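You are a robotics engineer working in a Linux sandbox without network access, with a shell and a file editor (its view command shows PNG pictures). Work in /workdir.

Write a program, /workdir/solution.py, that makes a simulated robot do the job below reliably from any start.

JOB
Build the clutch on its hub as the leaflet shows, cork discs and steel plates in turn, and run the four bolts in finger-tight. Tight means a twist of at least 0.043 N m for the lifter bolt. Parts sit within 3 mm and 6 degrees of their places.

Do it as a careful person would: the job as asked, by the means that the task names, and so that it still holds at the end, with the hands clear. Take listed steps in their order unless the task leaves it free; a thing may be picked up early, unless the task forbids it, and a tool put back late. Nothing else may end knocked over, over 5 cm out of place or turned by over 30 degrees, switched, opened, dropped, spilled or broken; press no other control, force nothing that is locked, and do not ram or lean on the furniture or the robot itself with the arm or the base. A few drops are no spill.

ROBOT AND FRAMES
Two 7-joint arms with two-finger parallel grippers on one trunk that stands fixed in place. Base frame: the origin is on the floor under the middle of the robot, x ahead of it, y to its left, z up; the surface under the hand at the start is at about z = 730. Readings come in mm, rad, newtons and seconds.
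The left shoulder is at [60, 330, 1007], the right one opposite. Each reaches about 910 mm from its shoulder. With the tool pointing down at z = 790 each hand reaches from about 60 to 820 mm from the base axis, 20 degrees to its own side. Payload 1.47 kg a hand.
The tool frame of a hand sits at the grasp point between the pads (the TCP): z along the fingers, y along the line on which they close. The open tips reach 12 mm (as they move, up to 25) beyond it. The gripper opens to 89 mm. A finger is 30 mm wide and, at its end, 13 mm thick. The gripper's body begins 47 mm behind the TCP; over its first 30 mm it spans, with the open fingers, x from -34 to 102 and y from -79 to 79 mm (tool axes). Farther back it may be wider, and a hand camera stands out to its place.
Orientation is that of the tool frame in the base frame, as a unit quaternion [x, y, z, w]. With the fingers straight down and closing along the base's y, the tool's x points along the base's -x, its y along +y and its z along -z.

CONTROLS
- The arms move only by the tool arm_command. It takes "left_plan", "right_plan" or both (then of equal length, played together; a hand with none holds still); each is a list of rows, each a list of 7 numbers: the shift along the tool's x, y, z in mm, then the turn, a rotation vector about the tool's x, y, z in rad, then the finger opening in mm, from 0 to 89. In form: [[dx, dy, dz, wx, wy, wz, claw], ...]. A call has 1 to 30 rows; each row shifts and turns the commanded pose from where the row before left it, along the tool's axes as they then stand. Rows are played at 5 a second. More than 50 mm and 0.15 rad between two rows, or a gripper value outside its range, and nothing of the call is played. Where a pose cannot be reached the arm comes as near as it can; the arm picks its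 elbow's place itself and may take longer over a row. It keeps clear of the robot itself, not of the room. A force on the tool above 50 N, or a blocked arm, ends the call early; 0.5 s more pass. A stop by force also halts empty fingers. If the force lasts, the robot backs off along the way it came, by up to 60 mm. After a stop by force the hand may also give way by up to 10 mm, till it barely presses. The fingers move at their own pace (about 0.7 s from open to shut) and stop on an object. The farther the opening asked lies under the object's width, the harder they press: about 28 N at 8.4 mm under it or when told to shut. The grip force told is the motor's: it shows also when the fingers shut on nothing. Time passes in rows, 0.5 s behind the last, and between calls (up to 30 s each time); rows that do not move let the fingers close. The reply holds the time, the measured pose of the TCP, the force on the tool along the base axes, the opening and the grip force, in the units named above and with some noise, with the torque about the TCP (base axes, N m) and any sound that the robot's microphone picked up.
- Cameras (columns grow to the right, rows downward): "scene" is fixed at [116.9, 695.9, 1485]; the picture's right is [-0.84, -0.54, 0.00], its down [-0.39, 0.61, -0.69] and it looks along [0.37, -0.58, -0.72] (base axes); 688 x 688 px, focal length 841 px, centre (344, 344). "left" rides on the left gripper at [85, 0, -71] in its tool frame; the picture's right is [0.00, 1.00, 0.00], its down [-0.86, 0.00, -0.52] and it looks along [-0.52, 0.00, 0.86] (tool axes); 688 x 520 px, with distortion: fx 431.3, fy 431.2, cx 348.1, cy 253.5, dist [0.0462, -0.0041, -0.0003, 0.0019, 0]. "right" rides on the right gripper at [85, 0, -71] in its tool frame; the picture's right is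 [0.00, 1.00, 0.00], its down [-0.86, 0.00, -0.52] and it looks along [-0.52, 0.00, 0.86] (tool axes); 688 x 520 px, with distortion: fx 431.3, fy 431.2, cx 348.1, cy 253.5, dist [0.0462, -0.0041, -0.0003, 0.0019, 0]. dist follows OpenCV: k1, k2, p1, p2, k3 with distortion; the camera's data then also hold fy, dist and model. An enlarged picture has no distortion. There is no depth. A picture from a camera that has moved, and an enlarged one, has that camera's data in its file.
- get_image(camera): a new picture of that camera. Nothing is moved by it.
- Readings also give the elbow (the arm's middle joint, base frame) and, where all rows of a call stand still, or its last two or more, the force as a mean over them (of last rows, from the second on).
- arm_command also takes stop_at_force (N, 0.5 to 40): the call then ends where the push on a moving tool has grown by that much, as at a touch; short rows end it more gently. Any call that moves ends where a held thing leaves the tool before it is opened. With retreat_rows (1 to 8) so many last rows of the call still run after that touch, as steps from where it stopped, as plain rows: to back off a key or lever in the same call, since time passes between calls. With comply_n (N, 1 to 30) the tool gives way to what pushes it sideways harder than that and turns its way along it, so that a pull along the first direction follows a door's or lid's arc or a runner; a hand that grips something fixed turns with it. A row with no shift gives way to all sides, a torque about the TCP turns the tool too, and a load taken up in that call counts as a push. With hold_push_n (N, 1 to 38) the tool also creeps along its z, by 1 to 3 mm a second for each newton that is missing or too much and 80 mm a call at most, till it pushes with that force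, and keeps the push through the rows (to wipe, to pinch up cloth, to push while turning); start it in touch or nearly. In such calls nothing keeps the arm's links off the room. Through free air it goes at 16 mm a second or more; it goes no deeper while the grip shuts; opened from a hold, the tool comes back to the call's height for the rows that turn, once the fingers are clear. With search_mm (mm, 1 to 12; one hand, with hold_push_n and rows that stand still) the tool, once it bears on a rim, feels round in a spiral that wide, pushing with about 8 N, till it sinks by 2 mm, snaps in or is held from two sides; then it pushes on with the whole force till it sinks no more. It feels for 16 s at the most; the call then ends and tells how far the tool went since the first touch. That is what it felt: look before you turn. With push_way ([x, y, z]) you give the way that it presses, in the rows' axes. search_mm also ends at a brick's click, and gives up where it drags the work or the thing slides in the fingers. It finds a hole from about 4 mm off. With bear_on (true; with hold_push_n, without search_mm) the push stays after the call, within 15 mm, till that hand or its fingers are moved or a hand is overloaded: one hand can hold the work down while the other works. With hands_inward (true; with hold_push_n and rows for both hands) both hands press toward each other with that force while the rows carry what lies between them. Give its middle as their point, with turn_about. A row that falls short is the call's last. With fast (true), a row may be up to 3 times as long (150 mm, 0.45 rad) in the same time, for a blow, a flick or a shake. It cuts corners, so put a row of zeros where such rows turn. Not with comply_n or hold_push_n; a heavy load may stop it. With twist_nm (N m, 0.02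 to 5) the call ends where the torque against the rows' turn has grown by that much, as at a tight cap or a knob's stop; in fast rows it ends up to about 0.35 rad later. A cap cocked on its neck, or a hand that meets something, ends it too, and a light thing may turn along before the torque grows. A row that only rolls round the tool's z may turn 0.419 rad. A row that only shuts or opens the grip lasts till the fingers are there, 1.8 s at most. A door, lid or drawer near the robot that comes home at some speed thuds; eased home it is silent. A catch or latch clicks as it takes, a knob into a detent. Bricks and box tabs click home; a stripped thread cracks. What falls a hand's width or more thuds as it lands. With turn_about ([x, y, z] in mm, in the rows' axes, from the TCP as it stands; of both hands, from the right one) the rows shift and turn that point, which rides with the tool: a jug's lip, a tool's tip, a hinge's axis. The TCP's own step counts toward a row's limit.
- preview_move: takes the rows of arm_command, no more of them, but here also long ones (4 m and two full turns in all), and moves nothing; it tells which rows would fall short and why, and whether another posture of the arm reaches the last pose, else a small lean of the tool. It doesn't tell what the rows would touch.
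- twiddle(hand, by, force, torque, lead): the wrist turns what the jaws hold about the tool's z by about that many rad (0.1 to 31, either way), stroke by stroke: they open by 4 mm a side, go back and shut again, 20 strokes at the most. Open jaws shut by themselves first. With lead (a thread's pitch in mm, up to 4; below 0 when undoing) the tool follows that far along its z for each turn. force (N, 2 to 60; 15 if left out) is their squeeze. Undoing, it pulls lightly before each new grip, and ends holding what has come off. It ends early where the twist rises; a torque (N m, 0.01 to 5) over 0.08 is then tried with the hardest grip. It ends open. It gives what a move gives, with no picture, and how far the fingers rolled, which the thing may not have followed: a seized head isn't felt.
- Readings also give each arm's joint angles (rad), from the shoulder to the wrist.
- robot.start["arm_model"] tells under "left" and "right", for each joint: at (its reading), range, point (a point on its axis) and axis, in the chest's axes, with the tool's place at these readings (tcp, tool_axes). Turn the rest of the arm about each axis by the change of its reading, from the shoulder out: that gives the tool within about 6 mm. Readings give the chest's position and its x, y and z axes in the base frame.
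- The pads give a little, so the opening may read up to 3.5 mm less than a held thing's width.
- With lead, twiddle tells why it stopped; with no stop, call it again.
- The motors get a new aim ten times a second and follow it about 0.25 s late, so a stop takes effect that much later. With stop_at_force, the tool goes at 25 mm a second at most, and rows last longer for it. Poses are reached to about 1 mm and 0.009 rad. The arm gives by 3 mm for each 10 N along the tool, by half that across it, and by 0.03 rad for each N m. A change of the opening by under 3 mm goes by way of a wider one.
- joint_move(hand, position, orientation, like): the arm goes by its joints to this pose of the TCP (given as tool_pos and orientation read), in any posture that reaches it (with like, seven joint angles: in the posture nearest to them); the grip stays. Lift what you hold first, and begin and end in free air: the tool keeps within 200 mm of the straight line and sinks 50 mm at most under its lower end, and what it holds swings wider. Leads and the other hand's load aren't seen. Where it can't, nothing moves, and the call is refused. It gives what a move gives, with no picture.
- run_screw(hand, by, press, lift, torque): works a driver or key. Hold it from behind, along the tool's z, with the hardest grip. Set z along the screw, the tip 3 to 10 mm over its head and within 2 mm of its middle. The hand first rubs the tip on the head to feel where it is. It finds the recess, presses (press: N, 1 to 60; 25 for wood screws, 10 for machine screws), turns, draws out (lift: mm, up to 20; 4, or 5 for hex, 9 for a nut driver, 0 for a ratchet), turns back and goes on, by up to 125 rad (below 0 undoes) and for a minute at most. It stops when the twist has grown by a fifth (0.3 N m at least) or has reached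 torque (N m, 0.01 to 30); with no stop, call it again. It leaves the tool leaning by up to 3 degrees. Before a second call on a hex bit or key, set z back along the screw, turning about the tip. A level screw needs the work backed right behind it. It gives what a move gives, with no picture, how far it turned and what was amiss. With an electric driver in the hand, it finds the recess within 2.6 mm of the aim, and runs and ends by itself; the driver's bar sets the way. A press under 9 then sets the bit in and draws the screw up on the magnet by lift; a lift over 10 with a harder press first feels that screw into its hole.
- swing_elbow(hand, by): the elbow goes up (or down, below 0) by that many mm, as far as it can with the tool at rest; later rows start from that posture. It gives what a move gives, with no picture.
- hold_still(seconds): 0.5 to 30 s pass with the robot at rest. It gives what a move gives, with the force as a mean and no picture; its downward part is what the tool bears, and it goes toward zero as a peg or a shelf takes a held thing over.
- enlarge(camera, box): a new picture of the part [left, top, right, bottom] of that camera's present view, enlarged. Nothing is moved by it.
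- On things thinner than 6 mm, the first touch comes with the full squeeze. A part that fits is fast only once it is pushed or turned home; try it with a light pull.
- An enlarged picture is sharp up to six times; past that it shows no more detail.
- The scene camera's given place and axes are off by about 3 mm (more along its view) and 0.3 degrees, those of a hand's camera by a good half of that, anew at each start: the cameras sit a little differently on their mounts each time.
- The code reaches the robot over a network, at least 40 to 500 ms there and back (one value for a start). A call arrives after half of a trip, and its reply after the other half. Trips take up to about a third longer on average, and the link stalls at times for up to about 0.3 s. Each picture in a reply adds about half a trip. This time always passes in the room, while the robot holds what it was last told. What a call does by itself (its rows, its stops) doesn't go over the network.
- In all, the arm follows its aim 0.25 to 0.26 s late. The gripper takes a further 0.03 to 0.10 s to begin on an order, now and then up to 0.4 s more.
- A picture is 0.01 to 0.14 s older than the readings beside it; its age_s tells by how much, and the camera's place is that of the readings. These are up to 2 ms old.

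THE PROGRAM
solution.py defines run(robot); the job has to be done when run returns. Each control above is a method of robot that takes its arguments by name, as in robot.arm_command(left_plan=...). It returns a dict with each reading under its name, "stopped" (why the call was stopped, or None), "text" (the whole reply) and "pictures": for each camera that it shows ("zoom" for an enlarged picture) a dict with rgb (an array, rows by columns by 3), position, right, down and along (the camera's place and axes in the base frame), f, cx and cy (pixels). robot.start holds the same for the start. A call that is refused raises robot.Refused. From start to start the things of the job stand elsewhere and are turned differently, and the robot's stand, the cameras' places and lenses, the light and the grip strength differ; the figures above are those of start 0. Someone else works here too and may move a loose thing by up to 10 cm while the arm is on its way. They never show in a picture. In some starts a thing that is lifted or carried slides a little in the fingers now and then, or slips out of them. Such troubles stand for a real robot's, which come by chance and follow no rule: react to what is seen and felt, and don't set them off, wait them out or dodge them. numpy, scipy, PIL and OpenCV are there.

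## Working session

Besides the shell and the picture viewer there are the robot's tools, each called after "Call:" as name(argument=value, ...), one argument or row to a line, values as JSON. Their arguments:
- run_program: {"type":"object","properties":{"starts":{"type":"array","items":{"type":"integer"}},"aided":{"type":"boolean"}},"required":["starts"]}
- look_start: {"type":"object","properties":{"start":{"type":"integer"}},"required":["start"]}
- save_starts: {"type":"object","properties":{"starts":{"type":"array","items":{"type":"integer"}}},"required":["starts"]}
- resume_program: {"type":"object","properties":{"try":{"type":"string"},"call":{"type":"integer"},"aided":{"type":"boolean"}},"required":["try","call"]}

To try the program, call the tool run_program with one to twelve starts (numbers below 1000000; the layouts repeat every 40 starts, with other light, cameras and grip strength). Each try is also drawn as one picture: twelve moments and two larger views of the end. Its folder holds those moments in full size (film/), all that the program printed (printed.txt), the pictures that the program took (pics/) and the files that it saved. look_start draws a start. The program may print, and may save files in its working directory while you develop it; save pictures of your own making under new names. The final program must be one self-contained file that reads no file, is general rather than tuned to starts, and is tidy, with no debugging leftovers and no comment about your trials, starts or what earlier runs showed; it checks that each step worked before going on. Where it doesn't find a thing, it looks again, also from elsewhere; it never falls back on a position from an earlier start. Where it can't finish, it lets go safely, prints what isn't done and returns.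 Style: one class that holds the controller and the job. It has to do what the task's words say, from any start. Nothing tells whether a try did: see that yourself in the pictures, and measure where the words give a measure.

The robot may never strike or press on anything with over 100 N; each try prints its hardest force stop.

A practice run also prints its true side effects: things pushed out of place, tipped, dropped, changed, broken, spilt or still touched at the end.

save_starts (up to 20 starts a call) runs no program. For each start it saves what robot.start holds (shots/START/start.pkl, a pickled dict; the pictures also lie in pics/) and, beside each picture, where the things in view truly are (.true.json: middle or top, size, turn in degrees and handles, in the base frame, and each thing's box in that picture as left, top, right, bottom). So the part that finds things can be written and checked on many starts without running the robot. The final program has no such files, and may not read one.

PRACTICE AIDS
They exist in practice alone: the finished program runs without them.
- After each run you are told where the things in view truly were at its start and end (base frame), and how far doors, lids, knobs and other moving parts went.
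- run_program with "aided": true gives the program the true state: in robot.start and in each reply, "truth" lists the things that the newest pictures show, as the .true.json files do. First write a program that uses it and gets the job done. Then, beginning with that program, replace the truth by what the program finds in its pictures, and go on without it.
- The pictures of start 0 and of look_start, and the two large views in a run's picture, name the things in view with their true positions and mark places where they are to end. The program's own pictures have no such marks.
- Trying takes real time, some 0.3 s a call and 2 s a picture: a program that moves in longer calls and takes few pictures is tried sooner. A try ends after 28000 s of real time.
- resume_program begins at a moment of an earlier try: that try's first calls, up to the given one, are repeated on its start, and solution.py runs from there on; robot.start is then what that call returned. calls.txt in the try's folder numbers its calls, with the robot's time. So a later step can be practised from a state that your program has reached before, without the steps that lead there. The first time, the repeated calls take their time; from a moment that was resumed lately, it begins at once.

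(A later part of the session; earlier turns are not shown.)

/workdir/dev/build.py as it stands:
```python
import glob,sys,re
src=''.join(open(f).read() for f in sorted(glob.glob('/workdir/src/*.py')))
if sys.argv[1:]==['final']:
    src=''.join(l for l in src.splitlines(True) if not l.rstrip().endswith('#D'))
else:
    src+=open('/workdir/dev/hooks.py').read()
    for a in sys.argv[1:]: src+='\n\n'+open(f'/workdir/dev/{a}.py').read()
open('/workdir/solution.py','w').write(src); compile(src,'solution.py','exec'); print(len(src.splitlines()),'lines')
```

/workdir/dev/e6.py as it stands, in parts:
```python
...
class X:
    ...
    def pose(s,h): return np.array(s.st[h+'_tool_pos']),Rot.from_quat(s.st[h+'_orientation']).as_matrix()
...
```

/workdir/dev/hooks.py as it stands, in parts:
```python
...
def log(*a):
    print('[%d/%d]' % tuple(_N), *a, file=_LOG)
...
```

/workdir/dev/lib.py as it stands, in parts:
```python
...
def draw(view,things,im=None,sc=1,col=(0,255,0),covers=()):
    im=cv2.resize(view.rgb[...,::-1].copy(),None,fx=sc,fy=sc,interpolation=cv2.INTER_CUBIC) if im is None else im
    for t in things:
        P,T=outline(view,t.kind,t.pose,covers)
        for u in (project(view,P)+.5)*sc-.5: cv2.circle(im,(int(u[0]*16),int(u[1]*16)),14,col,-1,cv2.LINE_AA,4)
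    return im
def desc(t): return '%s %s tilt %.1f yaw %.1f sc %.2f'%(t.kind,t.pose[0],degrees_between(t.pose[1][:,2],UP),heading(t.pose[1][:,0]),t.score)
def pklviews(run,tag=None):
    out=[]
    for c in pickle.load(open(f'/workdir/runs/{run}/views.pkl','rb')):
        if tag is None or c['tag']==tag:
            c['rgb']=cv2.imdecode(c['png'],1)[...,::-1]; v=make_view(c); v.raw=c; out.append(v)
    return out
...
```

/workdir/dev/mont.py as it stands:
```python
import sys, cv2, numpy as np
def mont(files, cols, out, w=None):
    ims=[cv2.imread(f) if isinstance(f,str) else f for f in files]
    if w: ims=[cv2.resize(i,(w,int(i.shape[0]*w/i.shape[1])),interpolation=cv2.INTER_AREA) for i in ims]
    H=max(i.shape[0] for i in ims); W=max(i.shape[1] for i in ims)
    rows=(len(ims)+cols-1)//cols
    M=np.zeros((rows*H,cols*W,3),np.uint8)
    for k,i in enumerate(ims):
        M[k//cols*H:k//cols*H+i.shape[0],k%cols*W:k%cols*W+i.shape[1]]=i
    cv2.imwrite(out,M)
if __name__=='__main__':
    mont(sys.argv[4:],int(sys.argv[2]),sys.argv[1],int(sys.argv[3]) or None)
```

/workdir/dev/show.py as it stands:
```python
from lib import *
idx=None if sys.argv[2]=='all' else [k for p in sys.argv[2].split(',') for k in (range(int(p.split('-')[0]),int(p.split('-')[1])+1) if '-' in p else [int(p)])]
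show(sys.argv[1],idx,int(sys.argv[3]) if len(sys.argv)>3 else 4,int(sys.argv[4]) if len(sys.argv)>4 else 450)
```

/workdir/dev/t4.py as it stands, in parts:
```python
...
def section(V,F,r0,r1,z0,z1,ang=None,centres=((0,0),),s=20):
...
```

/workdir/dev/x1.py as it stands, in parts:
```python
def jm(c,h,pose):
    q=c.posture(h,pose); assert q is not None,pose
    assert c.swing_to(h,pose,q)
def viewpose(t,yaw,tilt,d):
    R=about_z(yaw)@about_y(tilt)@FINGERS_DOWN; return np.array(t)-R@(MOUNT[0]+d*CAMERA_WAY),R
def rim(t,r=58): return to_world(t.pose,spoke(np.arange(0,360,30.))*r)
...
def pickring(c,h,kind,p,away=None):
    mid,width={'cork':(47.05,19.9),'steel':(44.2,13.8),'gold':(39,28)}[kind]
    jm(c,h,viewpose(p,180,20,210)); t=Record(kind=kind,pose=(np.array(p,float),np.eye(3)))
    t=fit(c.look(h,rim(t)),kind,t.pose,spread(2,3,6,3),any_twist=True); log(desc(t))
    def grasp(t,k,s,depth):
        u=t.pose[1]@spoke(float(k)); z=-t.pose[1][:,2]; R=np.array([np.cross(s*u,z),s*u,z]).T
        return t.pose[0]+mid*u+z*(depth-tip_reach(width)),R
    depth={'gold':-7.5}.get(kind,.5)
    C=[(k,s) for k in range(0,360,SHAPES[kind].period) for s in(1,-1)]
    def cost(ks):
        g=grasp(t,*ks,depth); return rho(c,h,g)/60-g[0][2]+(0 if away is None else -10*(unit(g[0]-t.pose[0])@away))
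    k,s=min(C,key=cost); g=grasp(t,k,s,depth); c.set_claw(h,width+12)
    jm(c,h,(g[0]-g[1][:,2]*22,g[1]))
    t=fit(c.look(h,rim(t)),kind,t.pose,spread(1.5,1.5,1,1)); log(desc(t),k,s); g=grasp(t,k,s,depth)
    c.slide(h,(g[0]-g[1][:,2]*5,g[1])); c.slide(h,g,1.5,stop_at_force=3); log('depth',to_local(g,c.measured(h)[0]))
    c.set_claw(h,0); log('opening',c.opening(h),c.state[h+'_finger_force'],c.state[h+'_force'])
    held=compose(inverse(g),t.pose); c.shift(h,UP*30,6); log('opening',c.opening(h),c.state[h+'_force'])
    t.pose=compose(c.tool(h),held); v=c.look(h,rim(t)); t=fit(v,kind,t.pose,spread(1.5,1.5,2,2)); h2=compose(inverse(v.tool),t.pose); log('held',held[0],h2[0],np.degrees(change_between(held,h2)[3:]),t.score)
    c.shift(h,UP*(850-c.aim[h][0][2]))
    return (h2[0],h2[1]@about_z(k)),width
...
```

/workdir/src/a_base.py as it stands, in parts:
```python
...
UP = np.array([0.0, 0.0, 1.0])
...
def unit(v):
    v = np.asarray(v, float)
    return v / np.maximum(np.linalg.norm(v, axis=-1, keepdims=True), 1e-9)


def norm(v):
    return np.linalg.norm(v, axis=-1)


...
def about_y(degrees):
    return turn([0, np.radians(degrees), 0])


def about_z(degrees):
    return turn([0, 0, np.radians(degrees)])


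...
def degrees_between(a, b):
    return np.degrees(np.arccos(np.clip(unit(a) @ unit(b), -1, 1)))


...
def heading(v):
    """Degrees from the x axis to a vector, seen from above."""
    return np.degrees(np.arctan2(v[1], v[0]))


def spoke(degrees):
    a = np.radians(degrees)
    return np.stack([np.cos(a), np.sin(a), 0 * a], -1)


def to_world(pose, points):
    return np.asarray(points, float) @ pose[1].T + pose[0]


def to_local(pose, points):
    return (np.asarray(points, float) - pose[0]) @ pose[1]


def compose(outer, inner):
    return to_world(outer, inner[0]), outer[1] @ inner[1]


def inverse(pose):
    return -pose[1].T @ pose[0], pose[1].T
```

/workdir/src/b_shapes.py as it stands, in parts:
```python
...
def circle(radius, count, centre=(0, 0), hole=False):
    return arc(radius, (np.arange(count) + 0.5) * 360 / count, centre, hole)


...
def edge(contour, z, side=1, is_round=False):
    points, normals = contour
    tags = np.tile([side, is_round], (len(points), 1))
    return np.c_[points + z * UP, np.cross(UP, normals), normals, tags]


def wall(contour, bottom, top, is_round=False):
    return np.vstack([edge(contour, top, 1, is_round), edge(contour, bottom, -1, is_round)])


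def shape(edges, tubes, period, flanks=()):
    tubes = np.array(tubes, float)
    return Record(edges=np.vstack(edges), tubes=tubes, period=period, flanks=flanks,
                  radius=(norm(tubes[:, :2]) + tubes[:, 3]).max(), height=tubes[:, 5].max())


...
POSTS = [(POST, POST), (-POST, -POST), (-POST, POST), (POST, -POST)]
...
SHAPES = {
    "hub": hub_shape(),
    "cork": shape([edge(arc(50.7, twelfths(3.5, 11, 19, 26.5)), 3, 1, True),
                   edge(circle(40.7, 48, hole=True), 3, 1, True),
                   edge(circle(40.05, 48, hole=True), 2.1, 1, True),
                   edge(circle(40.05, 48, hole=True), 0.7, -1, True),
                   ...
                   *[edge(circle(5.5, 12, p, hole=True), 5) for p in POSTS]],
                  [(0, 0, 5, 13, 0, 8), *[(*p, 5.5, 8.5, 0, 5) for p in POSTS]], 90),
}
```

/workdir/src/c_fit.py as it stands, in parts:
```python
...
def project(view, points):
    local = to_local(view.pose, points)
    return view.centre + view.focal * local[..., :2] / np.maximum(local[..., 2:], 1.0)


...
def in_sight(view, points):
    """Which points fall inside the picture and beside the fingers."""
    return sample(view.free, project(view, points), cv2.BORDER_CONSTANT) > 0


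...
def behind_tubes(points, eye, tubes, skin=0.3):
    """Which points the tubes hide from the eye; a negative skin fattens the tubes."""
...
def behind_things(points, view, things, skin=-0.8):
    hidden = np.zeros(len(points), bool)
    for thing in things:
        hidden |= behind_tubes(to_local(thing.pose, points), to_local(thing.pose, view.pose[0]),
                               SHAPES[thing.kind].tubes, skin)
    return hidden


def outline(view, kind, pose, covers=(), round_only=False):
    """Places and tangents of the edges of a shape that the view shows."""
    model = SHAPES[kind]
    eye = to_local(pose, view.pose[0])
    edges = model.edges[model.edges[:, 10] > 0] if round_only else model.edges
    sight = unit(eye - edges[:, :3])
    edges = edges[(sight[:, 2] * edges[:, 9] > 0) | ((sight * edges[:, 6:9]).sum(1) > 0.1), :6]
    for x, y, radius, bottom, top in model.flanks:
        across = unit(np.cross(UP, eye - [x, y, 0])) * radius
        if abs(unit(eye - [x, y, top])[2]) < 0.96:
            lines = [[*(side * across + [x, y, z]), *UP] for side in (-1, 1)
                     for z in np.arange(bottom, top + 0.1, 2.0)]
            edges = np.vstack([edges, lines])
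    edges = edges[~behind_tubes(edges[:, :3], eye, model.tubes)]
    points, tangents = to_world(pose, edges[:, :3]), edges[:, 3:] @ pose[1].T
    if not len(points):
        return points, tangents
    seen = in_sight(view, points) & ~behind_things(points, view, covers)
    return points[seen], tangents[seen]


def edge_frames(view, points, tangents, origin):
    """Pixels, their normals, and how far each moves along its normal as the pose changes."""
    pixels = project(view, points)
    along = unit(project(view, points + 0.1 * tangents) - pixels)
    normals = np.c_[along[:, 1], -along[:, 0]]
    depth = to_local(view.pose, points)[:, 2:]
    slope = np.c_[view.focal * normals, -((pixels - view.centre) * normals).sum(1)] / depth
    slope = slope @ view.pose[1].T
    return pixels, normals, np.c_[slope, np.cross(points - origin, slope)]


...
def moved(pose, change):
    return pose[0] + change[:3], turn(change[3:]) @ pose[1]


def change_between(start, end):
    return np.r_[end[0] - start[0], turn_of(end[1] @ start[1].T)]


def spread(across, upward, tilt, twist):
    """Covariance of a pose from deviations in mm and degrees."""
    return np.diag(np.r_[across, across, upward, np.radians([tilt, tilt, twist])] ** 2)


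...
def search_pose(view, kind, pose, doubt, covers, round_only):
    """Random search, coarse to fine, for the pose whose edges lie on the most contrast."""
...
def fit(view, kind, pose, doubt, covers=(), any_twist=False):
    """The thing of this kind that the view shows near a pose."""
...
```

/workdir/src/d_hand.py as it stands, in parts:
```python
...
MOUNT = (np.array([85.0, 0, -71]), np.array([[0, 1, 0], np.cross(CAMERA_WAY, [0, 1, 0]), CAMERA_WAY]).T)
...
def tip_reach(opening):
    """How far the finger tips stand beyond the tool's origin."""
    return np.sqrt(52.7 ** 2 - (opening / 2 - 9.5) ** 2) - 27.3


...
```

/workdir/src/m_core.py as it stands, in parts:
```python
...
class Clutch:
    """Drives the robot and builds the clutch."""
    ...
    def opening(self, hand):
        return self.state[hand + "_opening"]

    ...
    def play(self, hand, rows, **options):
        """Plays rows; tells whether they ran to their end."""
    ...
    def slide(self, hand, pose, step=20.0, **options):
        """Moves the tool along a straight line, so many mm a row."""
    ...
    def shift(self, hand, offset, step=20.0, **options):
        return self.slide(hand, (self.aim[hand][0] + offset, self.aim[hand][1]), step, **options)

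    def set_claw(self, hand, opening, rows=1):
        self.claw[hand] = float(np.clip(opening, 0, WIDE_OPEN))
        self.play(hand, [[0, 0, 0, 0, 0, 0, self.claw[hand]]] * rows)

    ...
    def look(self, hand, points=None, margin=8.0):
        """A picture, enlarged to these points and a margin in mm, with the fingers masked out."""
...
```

```bash
cd /workdir && cat runs/020_start0/log.txt; cd dev && python3 show.py 020 all 5 330
```

```text
[2/1] steel [ 695.31 -364.22  729.69] tilt 0.3 yaw -0.4 sc 0.89
[11/4] arm_command STOP stopped in row 7 (right hand): the held thing left the tool; the commanded pose is now the measured one
[12/5] pitch 15 first 0 F [-2.4, -0.1, 3.9] push 4 [(11, 13.3, 4.0, 2.8), (10.9, 0.0)] pad corner 1.89 tilt 0.4 0.86 z 729.9
[27/10] pitch 30 first 0 F [-2.6, 0.2, 5.7] push 4 [(11, 13.5, 5.3, 2.7), (13.5, 5.2)] pad corner 1.66 tilt 0.3 0.86 z 740.2
[42/15] pitch 30 first 15 F [-3.2, -1.3, 11.7] push 10 [(8, 10.8, 15.2, 8.2), (10.8, 15.0)] pad corner 1.59 tilt 0.5 0.87 z 736.2
[56/19] arm_command STOP stopped in row 9 (right hand): the held thing left the tool; the commanded pose is now the measured one
[57/20] pitch 15 first 0 F [-7.2, 1.8, 14.3] push 15 [(11, 10.5, 1.5, 13.3), (11.3, 0.9)] pad corner 1.66 tilt 0.2 0.85 z 729.1
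[72/24] arm_command STOP stopped in row 11 (right hand): the held thing left the tool; the commanded pose is now the measured one
[73/25] pitch 0 first 15 F [-15.2, 2.4, 25.1] push 25 [(18, 17.8, 0.2, 23.9), (13, 12.3, 1.6, 21.2), (12.3, 0.1)] pad corner 1.71 tilt 0.3 0.81 z 730.0
[88/29] arm_command STOP stopped in row 11 (right hand): the held thing left the tool; the commanded pose is now the measured one
[89/30] pitch 0 first 0 F [-14.7, 0.7, 25.3] push 25 [(16, 15.2, 0.2, 24.1), (11, 11.2, 2.6, 22.7), (10.5, 0.1)] pad corner 1.77 tilt 0.2 0.82 z 728.3
[104/35] pitch 0 first 15 F [-7.6, -2.7, 26.8] push 25 [(61, 60.8, 0.0, 0.5), (60.8, 0.0)] pad corner 3.02 tilt 0.3 0.80 z 730.0
```

```bash
cd /workdir && cat > dev/x2.py <<'EOF'
def run(robot):
    c=Clutch(robot); h='right'; c.mount[h]=(MOUNT[0]+MOUNT[1]@[.59,.6,4.92],MOUNT[1]); kind='steel'
    def grasp(t,mid,width,first,way,pitch):
        k=max(range(first,360,30),key=lambda k:t.pose[1]@spoke(float(k))@way); u=t.pose[1]@spoke(float(k)); z=-t.pose[1][:,2]; R=np.array([np.cross(u,z),u,z]).T@about_y(pitch)
        return t.pose[0]+mid*u-R@[-15*np.sign(pitch),0,tip_reach(width)],R
    def see(t,s=1.5):
        v=c.look(h,rim(t)); t=fit(v,kind,t.pose,spread(s,s,s,s)); return t,compose(inverse(v.tool),t.pose)
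    def find(p):
        jm(c,h,viewpose(p,200,10,200)); t=Record(kind=kind,pose=(np.array(p,float),np.eye(3))); return fit(c.look(h,rim(t,70)),kind,t.pose,spread(4,3,6,3),any_twist=True)
    def attempt(t,mid,width,first,start,closes,push,pitch=0):
        def G(t):
            t.pose=(np.r_[t.pose[0][:2],730],about_z(heading(t.pose[1][:,0]))); return grasp(t,mid,width,first,way,pitch)
        g=G(t); c.set_claw(h,start); jm(c,h,(g[0]+UP*15,g[1])); t,_=see(t,3); g=G(t)
        c.slide(h,(g[0]+UP*2.5,g[1])); c.play(h,[[0,0,0,0,0,0,c.claw[h]]]*6,hold_push_n=push,push_way=list(-UP@g[1])); f=c.state[h+'_force']; o=[]
        for cl in closes: c.claw[h]=cl; c.play(h,[[0,0,0,0,0,0,cl]]*3); o.append((cl,c.opening(h),c.state[h+'_finger_force'],c.state[h+'_force'][2]))
        c.shift(h,UP*(12+push*.35),2); o.append((c.opening(h),c.state[h+'_finger_force'])); t.pose=(t.pose[0]+UP*6,t.pose[1]); t,L2=see(t,5); log('pitch',pitch,'first',first,'F',f,'push',push,o,'tilt %.1f'%degrees_between(t.pose[1][:,2],UP),'%.2f'%t.score, 'z',t.pose[0][2].round(1))
        if t.pose[0][2]>733:
            p=c.aim[h]; c.shift(h,UP*60); jm(c,h,(p[0]+[-100,150,120],about_z(40)@p[1])); jm(c,h,(p[0]+UP*30,p[1])); c.slide(h,p); t,L3=see(t,2); log('  carried',np.degrees(change_between(L2,L3)[3:]),L3[0]-L2[0],c.opening(h),c.state[h+'_finger_force'])
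        c.shift(h,-UP*7,3); c.set_claw(h,start); c.shift(h,UP*40)
        return find(np.r_[t.pose[0][:2],730])
    way=np.array([0,-1.,0]); t=find([697,-366,730]); log(desc(t))
    for pitch in (30,42):
        t=attempt(t,44.2,13.8,0,20,[0],4,pitch)
        t=attempt(t,44.2,13.8,0,20,[11,0],4,pitch)
        t=attempt(t,44.2,13.8,0,20,[9.5],3,pitch)
        t=attempt(t,45.6,10.9,15,18,[0],4,pitch)
        t=attempt(t,45.6,10.9,15,18,[6.5],3,pitch)
EOF
python3 dev/build.py x1 x2
```

```text
757 lines
```

Call:
resume_program(
  try="016_start0",
  call=187,
)

```text
start 0: the program crashed; ended at 271 s after 49 calls; force stops 0; side effects: none; picture: runs/021_start0/film.png
truly, at the start (base frame, mm): cork clutch disc middle [474.0, 383.0, 744.0], turned 106.0 degrees; steel clutch plate middle [481.0, -411.0, 741.0], turned -176.0 degrees; cork clutch disc middle [396.0, 196.0, 744.0], turned 178.0 degrees; steel clutch plate middle [370.0, -107.0, 738.0], turned -40.0 degrees; cork clutch disc middle [597.0, 355.0, 741.0], turned -44.0 degrees; steel clutch plate middle [563.0, -309.0, 741.0], turned -100.0 degrees; cork clutch disc middle [503.0, 240.0, 744.0], turned -172.0 degrees; gold pressure plate middle [418.0, -262.0, 749.0], turned 74.0 degrees; blue coil spring middle [515.0, -84.0, 741.0], turned -16.0 degrees; blue coil spring middle [641.0, -110.0, 747.0], turned 123.0 degrees; blue coil spring middle [672.0, 117.0, 741.0], turned -106.0 degrees; blue coil spring middle [618.0, 57.0, 747.0], turned -165.0 degrees; star plate middle [493.0, 38.0, 743.0], turned 93.0 degrees; lifter bolt middle [718.0, -96.0, 741.0], turned 109.0 degrees; lifter bolt middle [332.0, 49.0, 741.0], turned 38.0 degrees; lifter bolt middle [709.0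, -281.0, 741.0], turned 83.0 degrees
truly, at the end (base frame, mm): cork clutch disc middle [474.0, 383.0, 744.0], turned 106.0 degrees; steel clutch plate middle [697.0, -383.0, 731.0], turned 83.0 degrees; cork clutch disc middle [396.0, 196.0, 744.0], turned 178.0 degrees; steel clutch plate middle [370.0, -107.0, 738.0], turned -40.0 degrees; cork clutch disc middle [597.0, 355.0, 741.0], turned -44.0 degrees; steel clutch plate middle [560.0, -312.0, 741.0], turned -101.0 degrees; cork clutch disc middle [503.0, 240.0, 744.0], turned -172.0 degrees; gold pressure plate middle [415.0, -263.0, 748.0], turned 73.0 degrees; blue coil spring middle [515.0, -84.0, 741.0], turned -16.0 degrees; blue coil spring middle [641.0, -110.0, 747.0], turned 123.0 degrees; blue coil spring middle [672.0, 117.0, 741.0], turned -106.0 degrees; blue coil spring middle [618.0, 57.0, 747.0], turned -165.0 degrees; star plate middle [493.0, 38.0, 743.0], turned 93.0 degrees; lifter bolt middle [718.0, -96.0, 741.0], turned 109.0 degrees; lifter bolt middle [332.0, 49.0, 741.0], turned 38.0 degrees; lifter bolt middle [504.0, -25.0, 741.0], turned 7.0 degrees
Traceback (most recent call last):
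  File "solution.py", line 756, in run
    t=attempt(t,45.6,10.9,15,18,[0],4,pitch)
  File "solution.py", line 743, in attempt
    g=G(t); c.set_claw(h,start); jm(c,h,(g[0]+UP*15,g[1])); t,_=see(t,3); g=G(t)
                                 ~~^^^^^^^^^^^^^^^^^^^^^^^
  File "solution.py", line 680, in jm
    assert c.swing_to(h,pose,q)
           ~~~~~~~~~~^^^^^^^^^^
AssertionError
```

```bash
cd /workdir && cat runs/021_start0/log.txt
```

```text
[2/1] steel [ 695.31 -364.22  729.69] tilt 0.3 yaw -0.4 sc 0.89
[8/2] arm_command STOP stopped in row 3 (right hand): the held thing left the tool; the commanded pose is now the measured one
[10/3] pitch 30 first 0 F [-2.6, 0.1, 4.9] push 4 [(0, 0.0, 21.0, 1.3), (0.0, 20.8)] tilt 0.4 0.92 z 729.1
[23/5] arm_command STOP stopped in row 4 (right hand): the held thing left the tool; the commanded pose is now the measured one
[24/6] pitch 30 first 0 F [-1.6, 1.0, 4.5] push 4 [(11, 13.6, 8.9, 5.9), (0, 0.1, 22.1, 5.0), (0.1, 22.3)] tilt 0.4 0.91 z 729.1
[37/9] pitch 30 first 0 F [-1.5, 0.5, 3.4] push 3 [(9.5, 13.7, 8.9, 2.5), (13.7, 8.6)] tilt 0.2 0.89 z 739.4
[42/10]   carried [ 0.38 -0.16 -0.21] [-0.22  0.01 -0.17] 13.7 8.9
```

```bash
cd /workdir/dev && cat t4.py && python3 - <<'EOF'
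from lib import *
ims=[]
for tag in ('bolt','spring'):
    V=pklviews('013_start0',tag); print(tag,len(V))
    for v in V[:12:2]: ims.append(v.rgb[...,::-1].copy()); print(v.pose[0],v.focal, v.raw.keys())
mont(ims,4,'/workdir/view/a.png',440)
EOF
```

```text
from lib import *
def bundle(kind,p,R0=np.eye(3)):
    V=pklviews('013_start0',kind); P=(np.array(p,float),R0)
    t=fit(V[0],kind,P,spread(2,2,5 if kind!='hub' else .3,3),any_twist=kind!='hub'); P=t.pose
    for d in (spread(2,2,3,3),spread(.8,.8,.6,.6),spread(.6,.6,.3,.3)):
        F=[fit(v,kind,P,d) for v in V]; C=np.array([change_between(P,f.pose) for f in F]); P=moved(P,np.median(C,0))
    ray=[(f.pose[0]-P[0])@unit(P[0]-v.pose[0]) for f,v in zip(F,V)]
    print(len(V),desc(Record(kind=kind,pose=P,score=np.mean([f.score for f in F]))),'sd',C.std(0)[:3],np.degrees(C.std(0)[3:]),'ray',np.mean(ray).round(2))
    return V,F,P
def section(V,F,r0,r1,z0,z1,ang=None,centres=((0,0),),s=20):
    r=np.arange(r0,r1,1/s); z=np.arange(z1,z0,-1/s); A=np.zeros((len(z),len(r)));n=0
    for v,f in zip(V,F):
        L=log_image(v); G=np.sqrt((cv2.Sobel(L,cv2.CV_32F,1,0)**2+cv2.Sobel(L,cv2.CV_32F,0,1)**2).sum(-1))/4; G=G/(G+.2)
        for c in centres:
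          for a in (np.arange(3,360,7.) if ang is None else ang):
            P=r[None,:,None]*spoke(a)+z[:,None,None]*UP+[*c,0]; A+=sample(G,project(v,to_world(f.pose,P))); n+=1
    A/=n; im=cv2.applyColorMap((255*(A-A.min())/np.ptp(A)).astype(np.uint8),cv2.COLORMAP_INFERNO)
    from scipy.ndimage import maximum_filter
    for i,j in zip(*np.where((A==maximum_filter(A,15))&(A>A.min()+.7*np.ptp(A)))):
        if 0<i<len(z)-1: print('   r %.2f z %.2f  %.2f'%(r[j],z[i],A[i,j])); cv2.circle(im,(int(j),int(i)),4,(0,255,0))
    return im
def face(V,F,z,x0,x1,y0,y1,sym,s=20):
    X,Y=np.meshgrid(np.arange(x0,x1,1/s),np.arange(y0,y1,1/s)); P=np.dstack([X,Y,0*X+z]); A=0;n=0
    for v,f in zip(V,F):
        for k in range(sym): A=A+sample(v.rgb.astype(np.float32),project(v,to_world(f.pose,P@about_z(360/sym*k).T))); n+=1
    im=(A/n)[...,::-1].astype(np.uint8).copy()
    for x in range(int(x0),int(x1)):
        cv2.line(im,(int((x-x0)*s),0),(int((x-x0)*s),8),(0,255,255))
        if x%5==0: cv2.putText(im,str(x),(int((x-x0)*s)-8,22),0,.4,(0,255,255))
    for y in range(int(y0),int(y1)):
        cv2.line(im,(0,int((y-y0)*s)),(8,int((y-y0)*s)),(0,255,255))
        if y%5==0: cv2.putText(im,str(y),(10,int((y-y0)*s)+4),0,.4,(0,255,255))
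    return im
if __name__=='__main__':
    ims=[]
    V,F,P=bundle('cork',[503,240,743]); ims+=[section(V,F,36,60,-4,8,twelfths(11,19).ravel()),face(V,F,3,36,62,-12,12,12)]
    V,F,P=bundle('steel',[563,-309,740]); ims+=[section(V,F,34,56,-4,8,twelfths(11,19).ravel()),face(V,F,2,34,56,-12,12,12)]
    V,F,P=bundle('gold',[418,-262,743]); ims+=[section(V,F,8,58,-3,17,s=12),face(V,F,4,0,34,0,34,4,15)]
    V,F,P=bundle('star',[493,38,739],about_z(3)); ims+=[section(V,F,2,16,-2,12,s=30),face(V,F,5,0,28,0,28,4)]
    V,F,P=bundle('hub',[430,-26,738]); ims+=[section(V,F,32,42,44,58,twelfths(0).ravel(),s=30),section(V,F,1,7,68,78,centres=POSTS,s=40),section(V,F,48,57,18,31,s=30),face(V,F,73.3,7,24,7,24,4,30)]
    mont(ims,4,'/workdir/view/a.png')
bolt 12
[331.5  48.6 953.9] 2527.9 dict_keys(['position', 'right', 'down', 'along', 'f', 'cx', 'cy', 'age_s', 'png', 'tag', 'hand', 'tcp', 'opening', 'rgb'])
[387.7 144.4 923.2] 2527.9 dict_keys(['position', 'right', 'down', 'along', 'f', 'cx', 'cy', 'age_s', 'png', 'tag', 'hand', 'tcp', 'opening', 'rgb'])
[255.2 180.3 891.2] 2527.9 dict_keys(['position', 'right', 'down', 'along', 'f', 'cx', 'cy', 'age_s', 'png', 'tag', 'hand', 'tcp', 'opening', 'rgb'])
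[386.7 -48.7 923.8] 2527.9 dict_keys(['position', 'right', 'down', 'along', 'f', 'cx', 'cy', 'age_s', 'png', 'tag', 'hand', 'tcp', 'opening', 'rgb'])
[251.7 -89.2 897.9] 2527.9 dict_keys(['position', 'right', 'down', 'along', 'f', 'cx', 'cy', 'age_s', 'png', 'tag', 'hand', 'tcp', 'opening', 'rgb'])
[491.7  48.2 898.9] 2527.9 dict_keys(['position', 'right', 'down', 'along', 'f', 'cx', 'cy', 'age_s', 'png', 'tag', 'hand', 'tcp', 'opening', 'rgb'])
spring 13
[617.6  55.7 935.7] 2527.9 dict_keys(['position', 'right', 'down', 'along', 'f', 'cx', 'cy', 'age_s', 'png', 'tag', 'hand', 'tcp', 'opening', 'rgb'])
[666.9 140.5 908.2] 2527.9 dict_keys(['position', 'right', 'down', 'along', 'f', 'cx', 'cy', 'age_s', 'png', 'tag', 'hand', 'tcp', 'opening', 'rgb'])
[550.  172.4 880.2] 2527.9 dict_keys(['position', 'right', 'down', 'along', 'f', 'cx', 'cy', 'age_s', 'png', 'tag', 'hand', 'tcp', 'opening', 'rgb'])
[617.2  55.6 935.6] 2527.9 dict_keys(['position', 'right', 'down', 'along', 'f', 'cx', 'cy', 'age_s', 'png', 'tag', 'hand', 'tcp', 'opening', 'rgb'])
[684.5 -60.9 879.9] 2527.9 dict_keys(['position', 'right', 'down', 'along', 'f', 'cx', 'cy', 'age_s', 'png', 'tag', 'hand', 'tcp', 'opening', 'rgb'])
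[582.   -3.7 923.6] 2527.9 dict_keys(['position', 'right', 'down', 'along', 'f', 'cx', 'cy', 'age_s', 'png', 'tag', 'hand', 'tcp', 'opening', 'rgb'])
```

View /workdir/view/a.png

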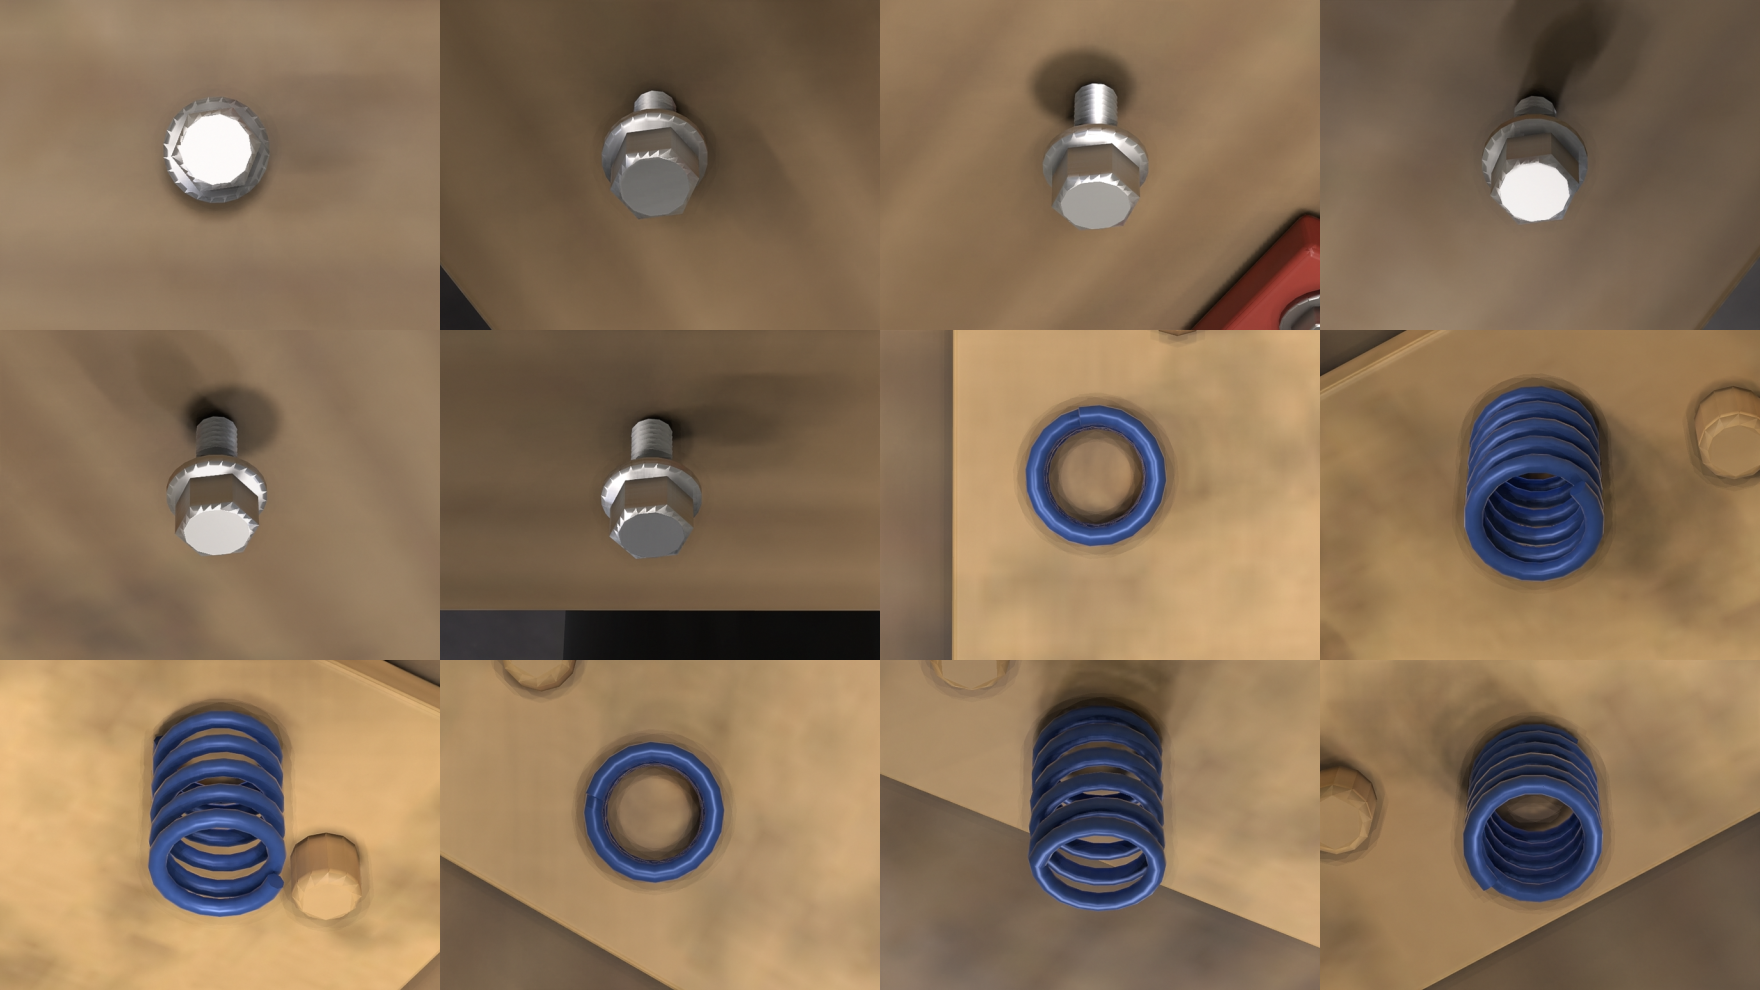

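```bash
cd /workdir && python3 - <<'EOF'
import re
s=open('src/b_shapes.py').read()
s=s.replace('''def shape(edges, tubes, period, flanks=()):
    tubes = np.array(tubes, float)
    return Record(edges=np.vstack(edges), tubes=tubes, period=period, flanks=flanks,''','''def shape(edges, tubes, period, flanks=(), wire=0.0):
    """Flanks are upright cylinders; with a wire's radius, the edges are that wire's middle."""
    tubes = np.array(tubes, float)
    return Record(edges=np.vstack(edges), tubes=tubes, period=period, flanks=flanks, wire=wire,''')
s=s.replace('''                  [(0, 0, 5, 13, 0, 8), *[(*p, 5.5, 8.5, 0, 5) for p in POSTS]], 90),
''','''                  [(0, 0, 5, 13, 0, 8), *[(*p, 5.5, 8.5, 0, 5) for p in POSTS]], 90),
    "spring": shape([edge(circle(6.85, 24), 20.8, 1, True), edge(circle(6.85, 24), 1.2, -1, True)],
                    [(0, 0, 5.7, 8, 0, 22)], 0, wire=1.15),
    "bolt": shape([edge(circle(4.7, 16), 21, 1, True), wall(circle(7, 28), 14, 14.8, True),
                   edge(circle(2.9, 10), 0, -1, True)],
                  [(0, 0, 0, 3, 0, 14), (0, 0, 0, 7, 14, 14.8), (0, 0, 0, 5.7, 14.8, 20.4)], 0,
                  [(0, 0, 3, 1, 13)]),
''')
open('src/b_shapes.py','w').write(s)
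s=open('src/c_fit.py').read()
old=s[s.index('def outline('):s.index('def edge_frames')]
new='''def coil_outline(model, eye):
    """The outline of a spring: its end coils and the flanks between them."""
    middles, tangents, normals = model.edges[:, :3], model.edges[:, 3:6], model.edges[:, 6:9]
    sight = unit(eye - middles)
    sideways = unit(np.cross(tangents, sight))
    sideways *= np.sign(sideways[:, 2:] * model.edges[:, 9:10] + 1e-9)
    rims = np.c_[middles + model.wire * sideways, tangents]
    bore = np.c_[middles - model.wire * sideways, tangents][sight[:, 2] * model.edges[:, 9] > 0.45]
    facing = sight[:, 2] * model.edges[:, 9] > 0
    rims = rims[facing | ((sight * normals).sum(1) > 0)]
    lean = norm(unit(eye - UP * model.height / 2)[:2])
    flanks = flank_lines(eye, 0, 0, model.radius - 0.15, 2, model.height - 2) if lean > 0.3 else rims[:0]
    return np.vstack([rims, bore, flanks])


def flank_lines(eye, x, y, radius, bottom, top):
    across = unit(np.cross(UP, eye - [x, y, 0])) * radius
    return np.array([[*(side * across + [x, y, z]), *UP] for side in (-1, 1)
                     for z in np.arange(bottom, top + 0.1, 1.5)])


def outline(view, kind, pose, covers=(), round_only=False):
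    """Places and tangents of the edges of a shape that the view shows."""
    model = SHAPES[kind]
    eye = to_local(pose, view.pose[0])
    if model.wire:
        edges = coil_outline(model, eye)
    else:
        edges = model.edges[model.edges[:, 10] > 0] if round_only else model.edges
        sight = unit(eye - edges[:, :3])
        edges = edges[(sight[:, 2] * edges[:, 9] > 0) | ((sight * edges[:, 6:9]).sum(1) > 0.1), :6]
        edges = np.vstack([edges] + [flank_lines(eye, *flank) for flank in model.flanks
                                     if abs(unit(eye - [*flank[:2], flank[4]])[2]) < 0.96])
        edges = edges[~behind_tubes(edges[:, :3], eye, model.tubes)]
    points, tangents = to_world(pose, edges[:, :3]), edges[:, 3:] @ pose[1].T
    if not len(points):
        return points, tangents
    seen = in_sight(view, points) & ~behind_things(points, view, covers)
    return points[seen], tangents[seen]


'''
s=s.replace(old,new)
open('src/c_fit.py','w').write(s)
EOF
cd dev && cat > t8.py <<'EOF'
from t4 import *
def bundle2(kind,p):
    V=pklviews('013_start0',kind); P=(np.array(p,float),np.eye(3))
    for d in (spread(1.5,1,.5,1),spread(1,.8,.5,.6),spread(.8,.6,.3,.3)):
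        F=[fit(v,kind,P,d) for v in V]; C=np.array([change_between(P,f.pose) for f in F]); P=moved(P,np.median(C,0))
    F=[fit(v,kind,P,spread(2,2,4,1)) for v in V]; C=np.array([change_between(P,f.pose) for f in F])
    ray=[(f.pose[0]-P[0])@unit(P[0]-v.pose[0]) for f,v in zip(F,V)]
    print(len(V),desc(Record(kind=kind,pose=P,score=np.mean([f.score for f in F]))),'sd',C.std(0)[:3],np.degrees(C.std(0)[3:]),'ray',np.round(ray,1), np.round([f.score for f in F],2))
    F0=[fit(v,kind,P,spread(.8,.6,.3,.3)) for v in V]
    return V,F,F0
ims=[]
V,F,F0=bundle2('bolt',[332,49,730]); ims+=[section(V,F0,0,10,-2,24,s=18)]+[draw(v,[f])[60:460,140:540] for v,f in list(zip(V,F))[::2][:5]]
V,F,F0=bundle2('spring',[618,57,736]); ims+=[section(V,F0,0,10,-2,24,s=18)]+[draw(v,[f])[60:460,140:540] for v,f in list(zip(V,F))[::2][:5]]
mont(ims,6,'/workdir/view/a.png')
EOF
python3 t8.py
```

```text
12 bolt [333.1   49.72 728.78] tilt 0.1 yaw -0.0 sc 0.61 sd [1.19 1.17 0.87] [1.33 1.51 0.  ] ray [ 1.2  0.8  0.6  0.7  0.6  0.7 -0.1  0.3 -0.1  0.5  0.5  0.8] [0.66 0.62 0.67 0.54 0.58 0.67 0.63 0.55 0.33 0.69 0.64 0.71]
   r 4.67 z 21.00  0.33
   r 6.61 z 16.11  0.27
   r 6.89 z 14.67  0.32
   r 6.94 z 13.78  0.33
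   r 4.94 z 12.50  0.32
   r 6.39 z 12.00  0.29
   r 5.17 z 11.61  0.32
   r 4.83 z 9.11  0.29
   r 6.89 z 8.94  0.27
   r 4.67 z 7.83  0.30
   r 0.00 z 7.56  0.36
   r 4.83 z 6.83  0.31
   r 2.94 z 6.61  0.27
   r 1.11 z 6.44  0.28
   r 1.94 z 5.67  0.27
   r 0.00 z 5.44  0.34
   r 4.72 z 4.89  0.32
   r 0.83 z 4.61  0.27
   r 3.00 z 4.61  0.28
   r 4.89 z 3.83  0.31
   r 0.00 z 3.78  0.35
   r 1.67 z 3.78  0.28
   r 2.22 z 3.11  0.27
   r 4.94 z 2.94  0.32
   r 0.00 z 2.17  0.35
   r 3.00 z 1.72  0.32
   r 5.00 z 1.11  0.28
   r 0.00 z 1.06  0.29
   r 1.06 z 1.06  0.28
   r 2.94 z 0.61  0.34
   r 5.11 z 0.11  0.27
   r 1.72 z -0.78  0.31
   r 0.00 z -0.94  0.34
   r 0.00 z -1.56  0.33
13 spring [618.52  56.79 734.69] tilt 0.0 yaw -0.0 sc 0.69 sd [1.07 0.71 1.06] [2.12 2.2  0.01] ray [ 2.4  1.7  1.6  1.7  0.6  0.8  1.3  1.4  1.9  1.7 -0.1  1.1  0.5] [0.73 0.72 0.77 0.66 0.71 0.78 0.56 0.72 0.69 0.62 0.68 0.6  0.72]
   r 0.00 z 23.50  0.45
   r 0.67 z 23.00  0.44
   r 4.06 z 22.78  0.40
   r 0.00 z 22.72  0.46
   r 4.22 z 21.61  0.40
   r 2.39 z 21.39  0.41
   r 0.00 z 21.33  0.44
   r 1.83 z 20.83  0.40
   r 5.67 z 20.50  0.45
   r 0.00 z 20.33  0.41
   r 1.33 z 20.22  0.40
   r 4.11 z 19.78  0.44
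   r 0.83 z 19.61  0.39
   r 4.17 z 19.22  0.44
   r 7.72 z 19.11  0.43
   r 0.00 z 19.06  0.47
   r 5.28 z 18.72  0.47
   r 0.89 z 18.39  0.39
   r 5.78 z 18.11  0.49
   r 4.44 z 18.06  0.44
   r 0.00 z 17.61  0.45
   r 5.50 z 17.56  0.48
   r 7.06 z 17.11  0.42
   r 3.33 z 16.83  0.39
   r 0.11 z 16.44  0.42
   r 7.83 z 16.33  0.47
   r 0.72 z 15.78  0.39
   r 4.17 z 15.44  0.43
   r 7.89 z 15.44  0.47
   r 6.56 z 15.39  0.44
   r 0.00 z 15.06  0.43
   r 5.72 z 14.61  0.47
   r 2.22 z 14.33  0.39
   r 7.28 z 13.72  0.44
   r 1.67 z 13.67  0.39
   r 5.61 z 13.67  0.46
   r 4.72 z 13.17  0.44
   r 0.72 z 12.94  0.39
   r 7.89 z 12.78  0.47
   r 5.39 z 12.44  0.44
   r 6.78 z 12.44  0.44
   r 4.39 z 12.22  0.44
   r 0.00 z 11.94  0.43
   r 7.89 z 11.83  0.47
   r 6.72 z 11.44  0.44
   r 0.00 z 11.39  0.40
   r 4.22 z 11.28  0.44
   r 5.72 z 10.44  0.46
   r 3.33 z 10.39  0.39
   r 7.50 z 10.22  0.46
   r 2.89 z 9.72  0.39
   r 5.72 z 9.61  0.46
   r 7.28 z 9.56  0.46
   r 4.44 z 9.28  0.44
   r 7.78 z 8.67  0.47
   r 6.94 z 8.28  0.45
   r 4.39 z 8.06  0.44
   r 7.89 z 7.72  0.47
   r 6.28 z 7.44  0.45
   r 5.72 z 6.33  0.46
   r 4.67 z 5.94  0.41
   r 7.50 z 5.94  0.48
   r 5.94 z 5.78  0.46
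   r 4.44 z 4.72  0.43
   r 0.00 z 4.67  0.39
   r 7.83 z 4.39  0.48
   r 4.67 z 4.00  0.43
   r 6.94 z 3.78  0.44
   r 7.78 z 3.61  0.49
   r 0.00 z 3.56  0.39
   r 6.33 z 3.33  0.44
   r 5.06 z 3.28  0.42
   r 7.17 z 2.11  0.47
   r 5.94 z 1.50  0.47
   r 4.56 z 0.78  0.40
   r 7.89 z 0.67  0.49
   r 0.00 z 0.28  0.41
   r 4.89 z 0.28  0.40
   r 6.11 z 0.28  0.44
   r 6.44 z -0.78  0.44
   r 0.11 z -0.94  0.39
   r 6.11 z -1.39  0.44
   r 7.94 z -1.56  0.42
```

View /workdir/view/a.png

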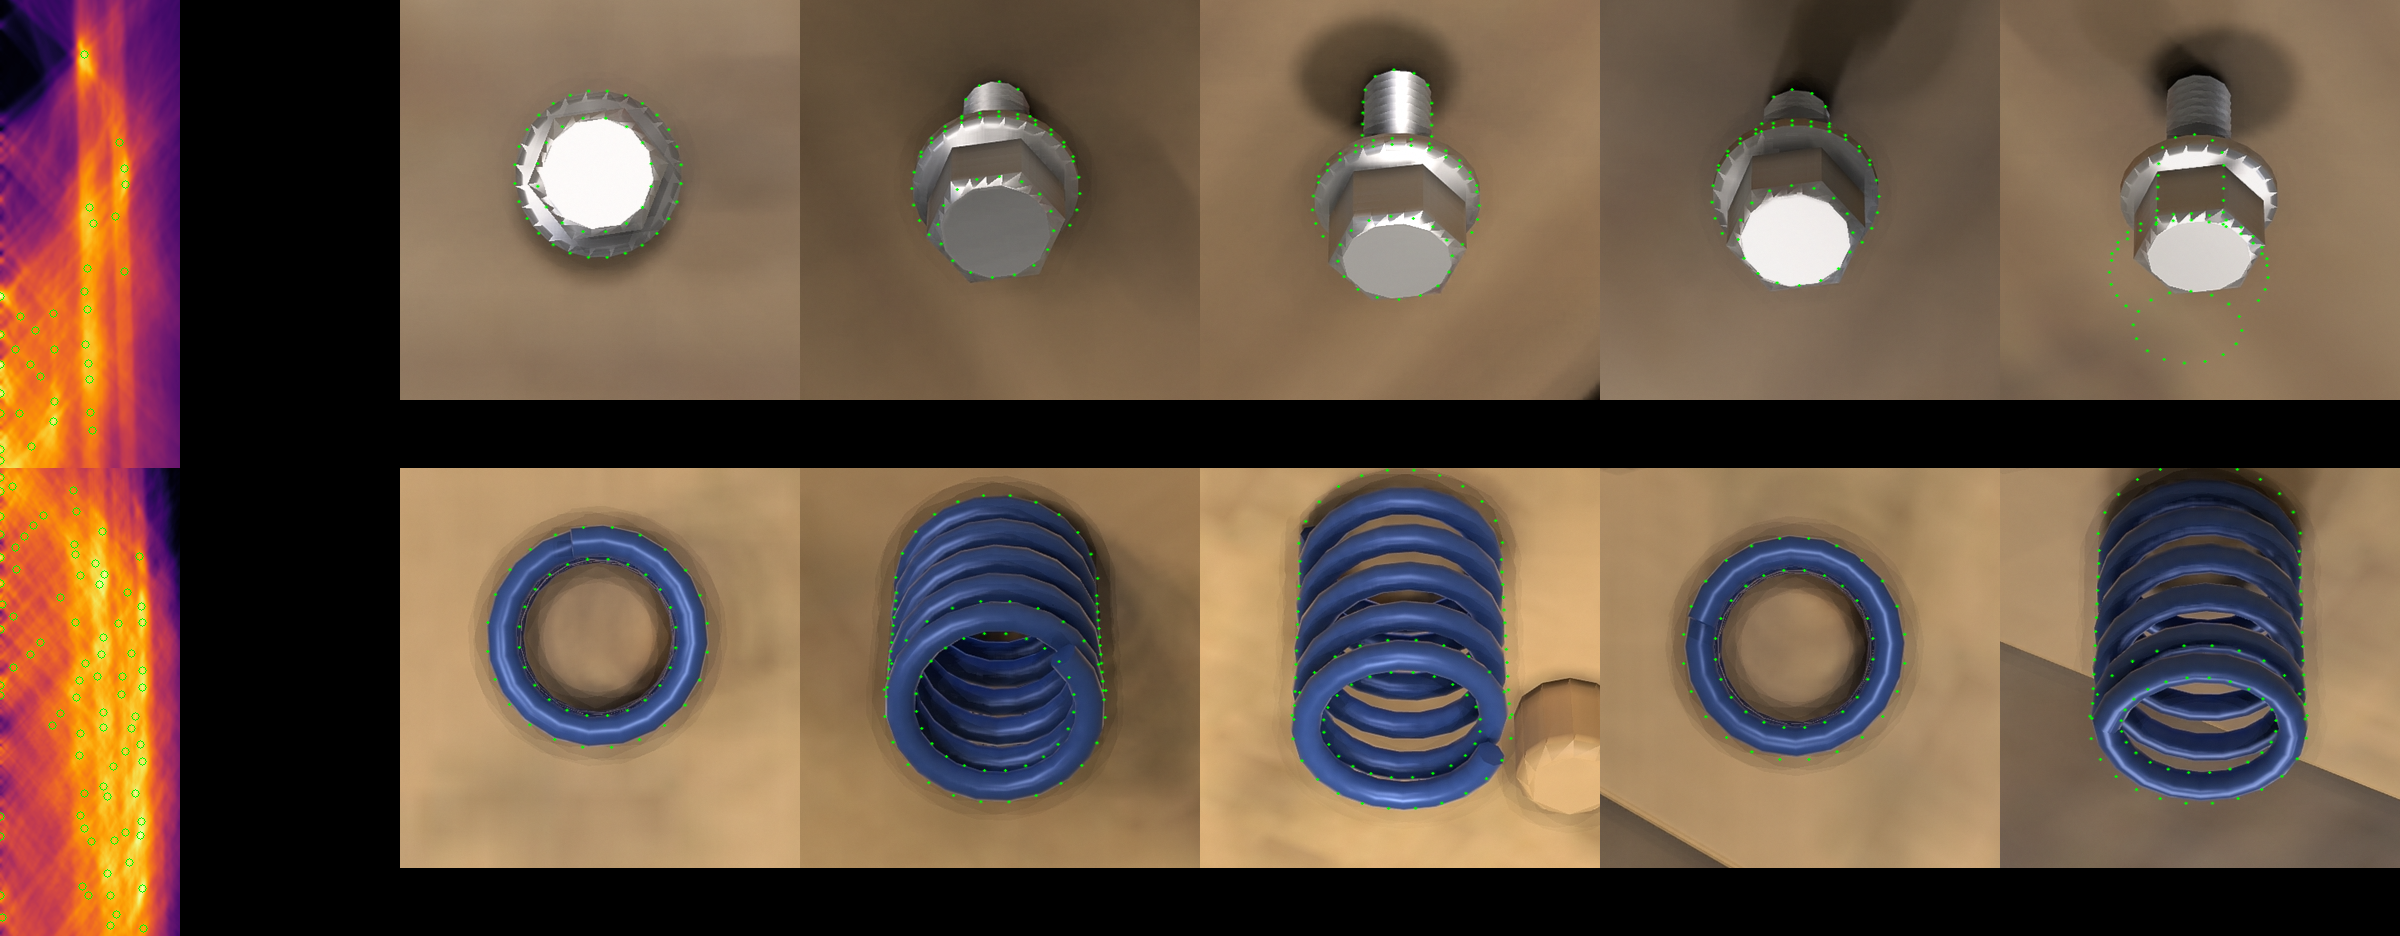

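```bash
cd /workdir/dev && python3 - <<'EOF'
from lib import *
V=pklviews('013_start0','bolt'); P=(np.array([333.1,49.7,728.8]),np.eye(3))
for v in V:
    f=search_pose(v,'bolt',P,spread(2,2,4,1),(),False); g=fit(v,'bolt',P,spread(2,2,4,1)); print(f[0]-P[0],g.pose[0]-P[0],g.score, project(v,P[0]+UP*14))
print(V[8].raw['tcp'],V[8].pose[0])
EOF
```

```text
[ 0.33 -0.02 -2.72] [ 0.57 -0.5  -1.12] 0.6544093107866571 [338.4  237.08]
[ 0.57  0.07 -0.57] [ 0.57  0.07 -0.56] 0.5634987920594713 [334.21 269.67]
[-1.5  -0.14 -1.9 ] [-1.05  0.33 -0.58] 0.6661641483429163 [347.9  253.81]
[-1.46 -1.04 -1.18] [-0.72  0.13 -0.32] 0.578267222654813 [345.28 267.46]
[-2.39 -2.72 -4.18] [-3.37 -0.92 -1.77] 0.5732559947217284 [377.15 289.62]
[-0.42 -2.86 -2.07] [-0.03 -2.67 -0.71] 0.67331647833738 [314.25 257.25]
[-1.44 -1.56 -2.41] [-1.15 -2.29 -0.71] 0.6433635369049199 [309.44 278.72]
[-1.31  0.77 -4.47] [-0.15 -1.41 -1.45] 0.5522762543900956 [327.63 285.02]
[1.57 2.54 1.99] [1.05 1.65 1.76] 0.28307521136664426 [328.76 298.87]
[-1.73 -1.53 -2.1 ] [-1.98 -1.64 -1.39] 0.6928798679062048 [331.55 287.77]
[-1.23 -0.3  -1.06] [-0.29 -0.38 -0.01] 0.6483649324616844 [325.84 268.17]
[ 1.51  0.48 -1.93] [ 0.89  0.58 -0.52] 0.7169389603811506 [342.52 231.55]
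(array([302. ,  -1.7, 852. ]), array([[-0.49, -0.86,  0.12],
       [-0.84,  0.5 ,  0.21],
       [-0.24,  0.  , -0.97]])) [251.7 -89.2 897.9]
```

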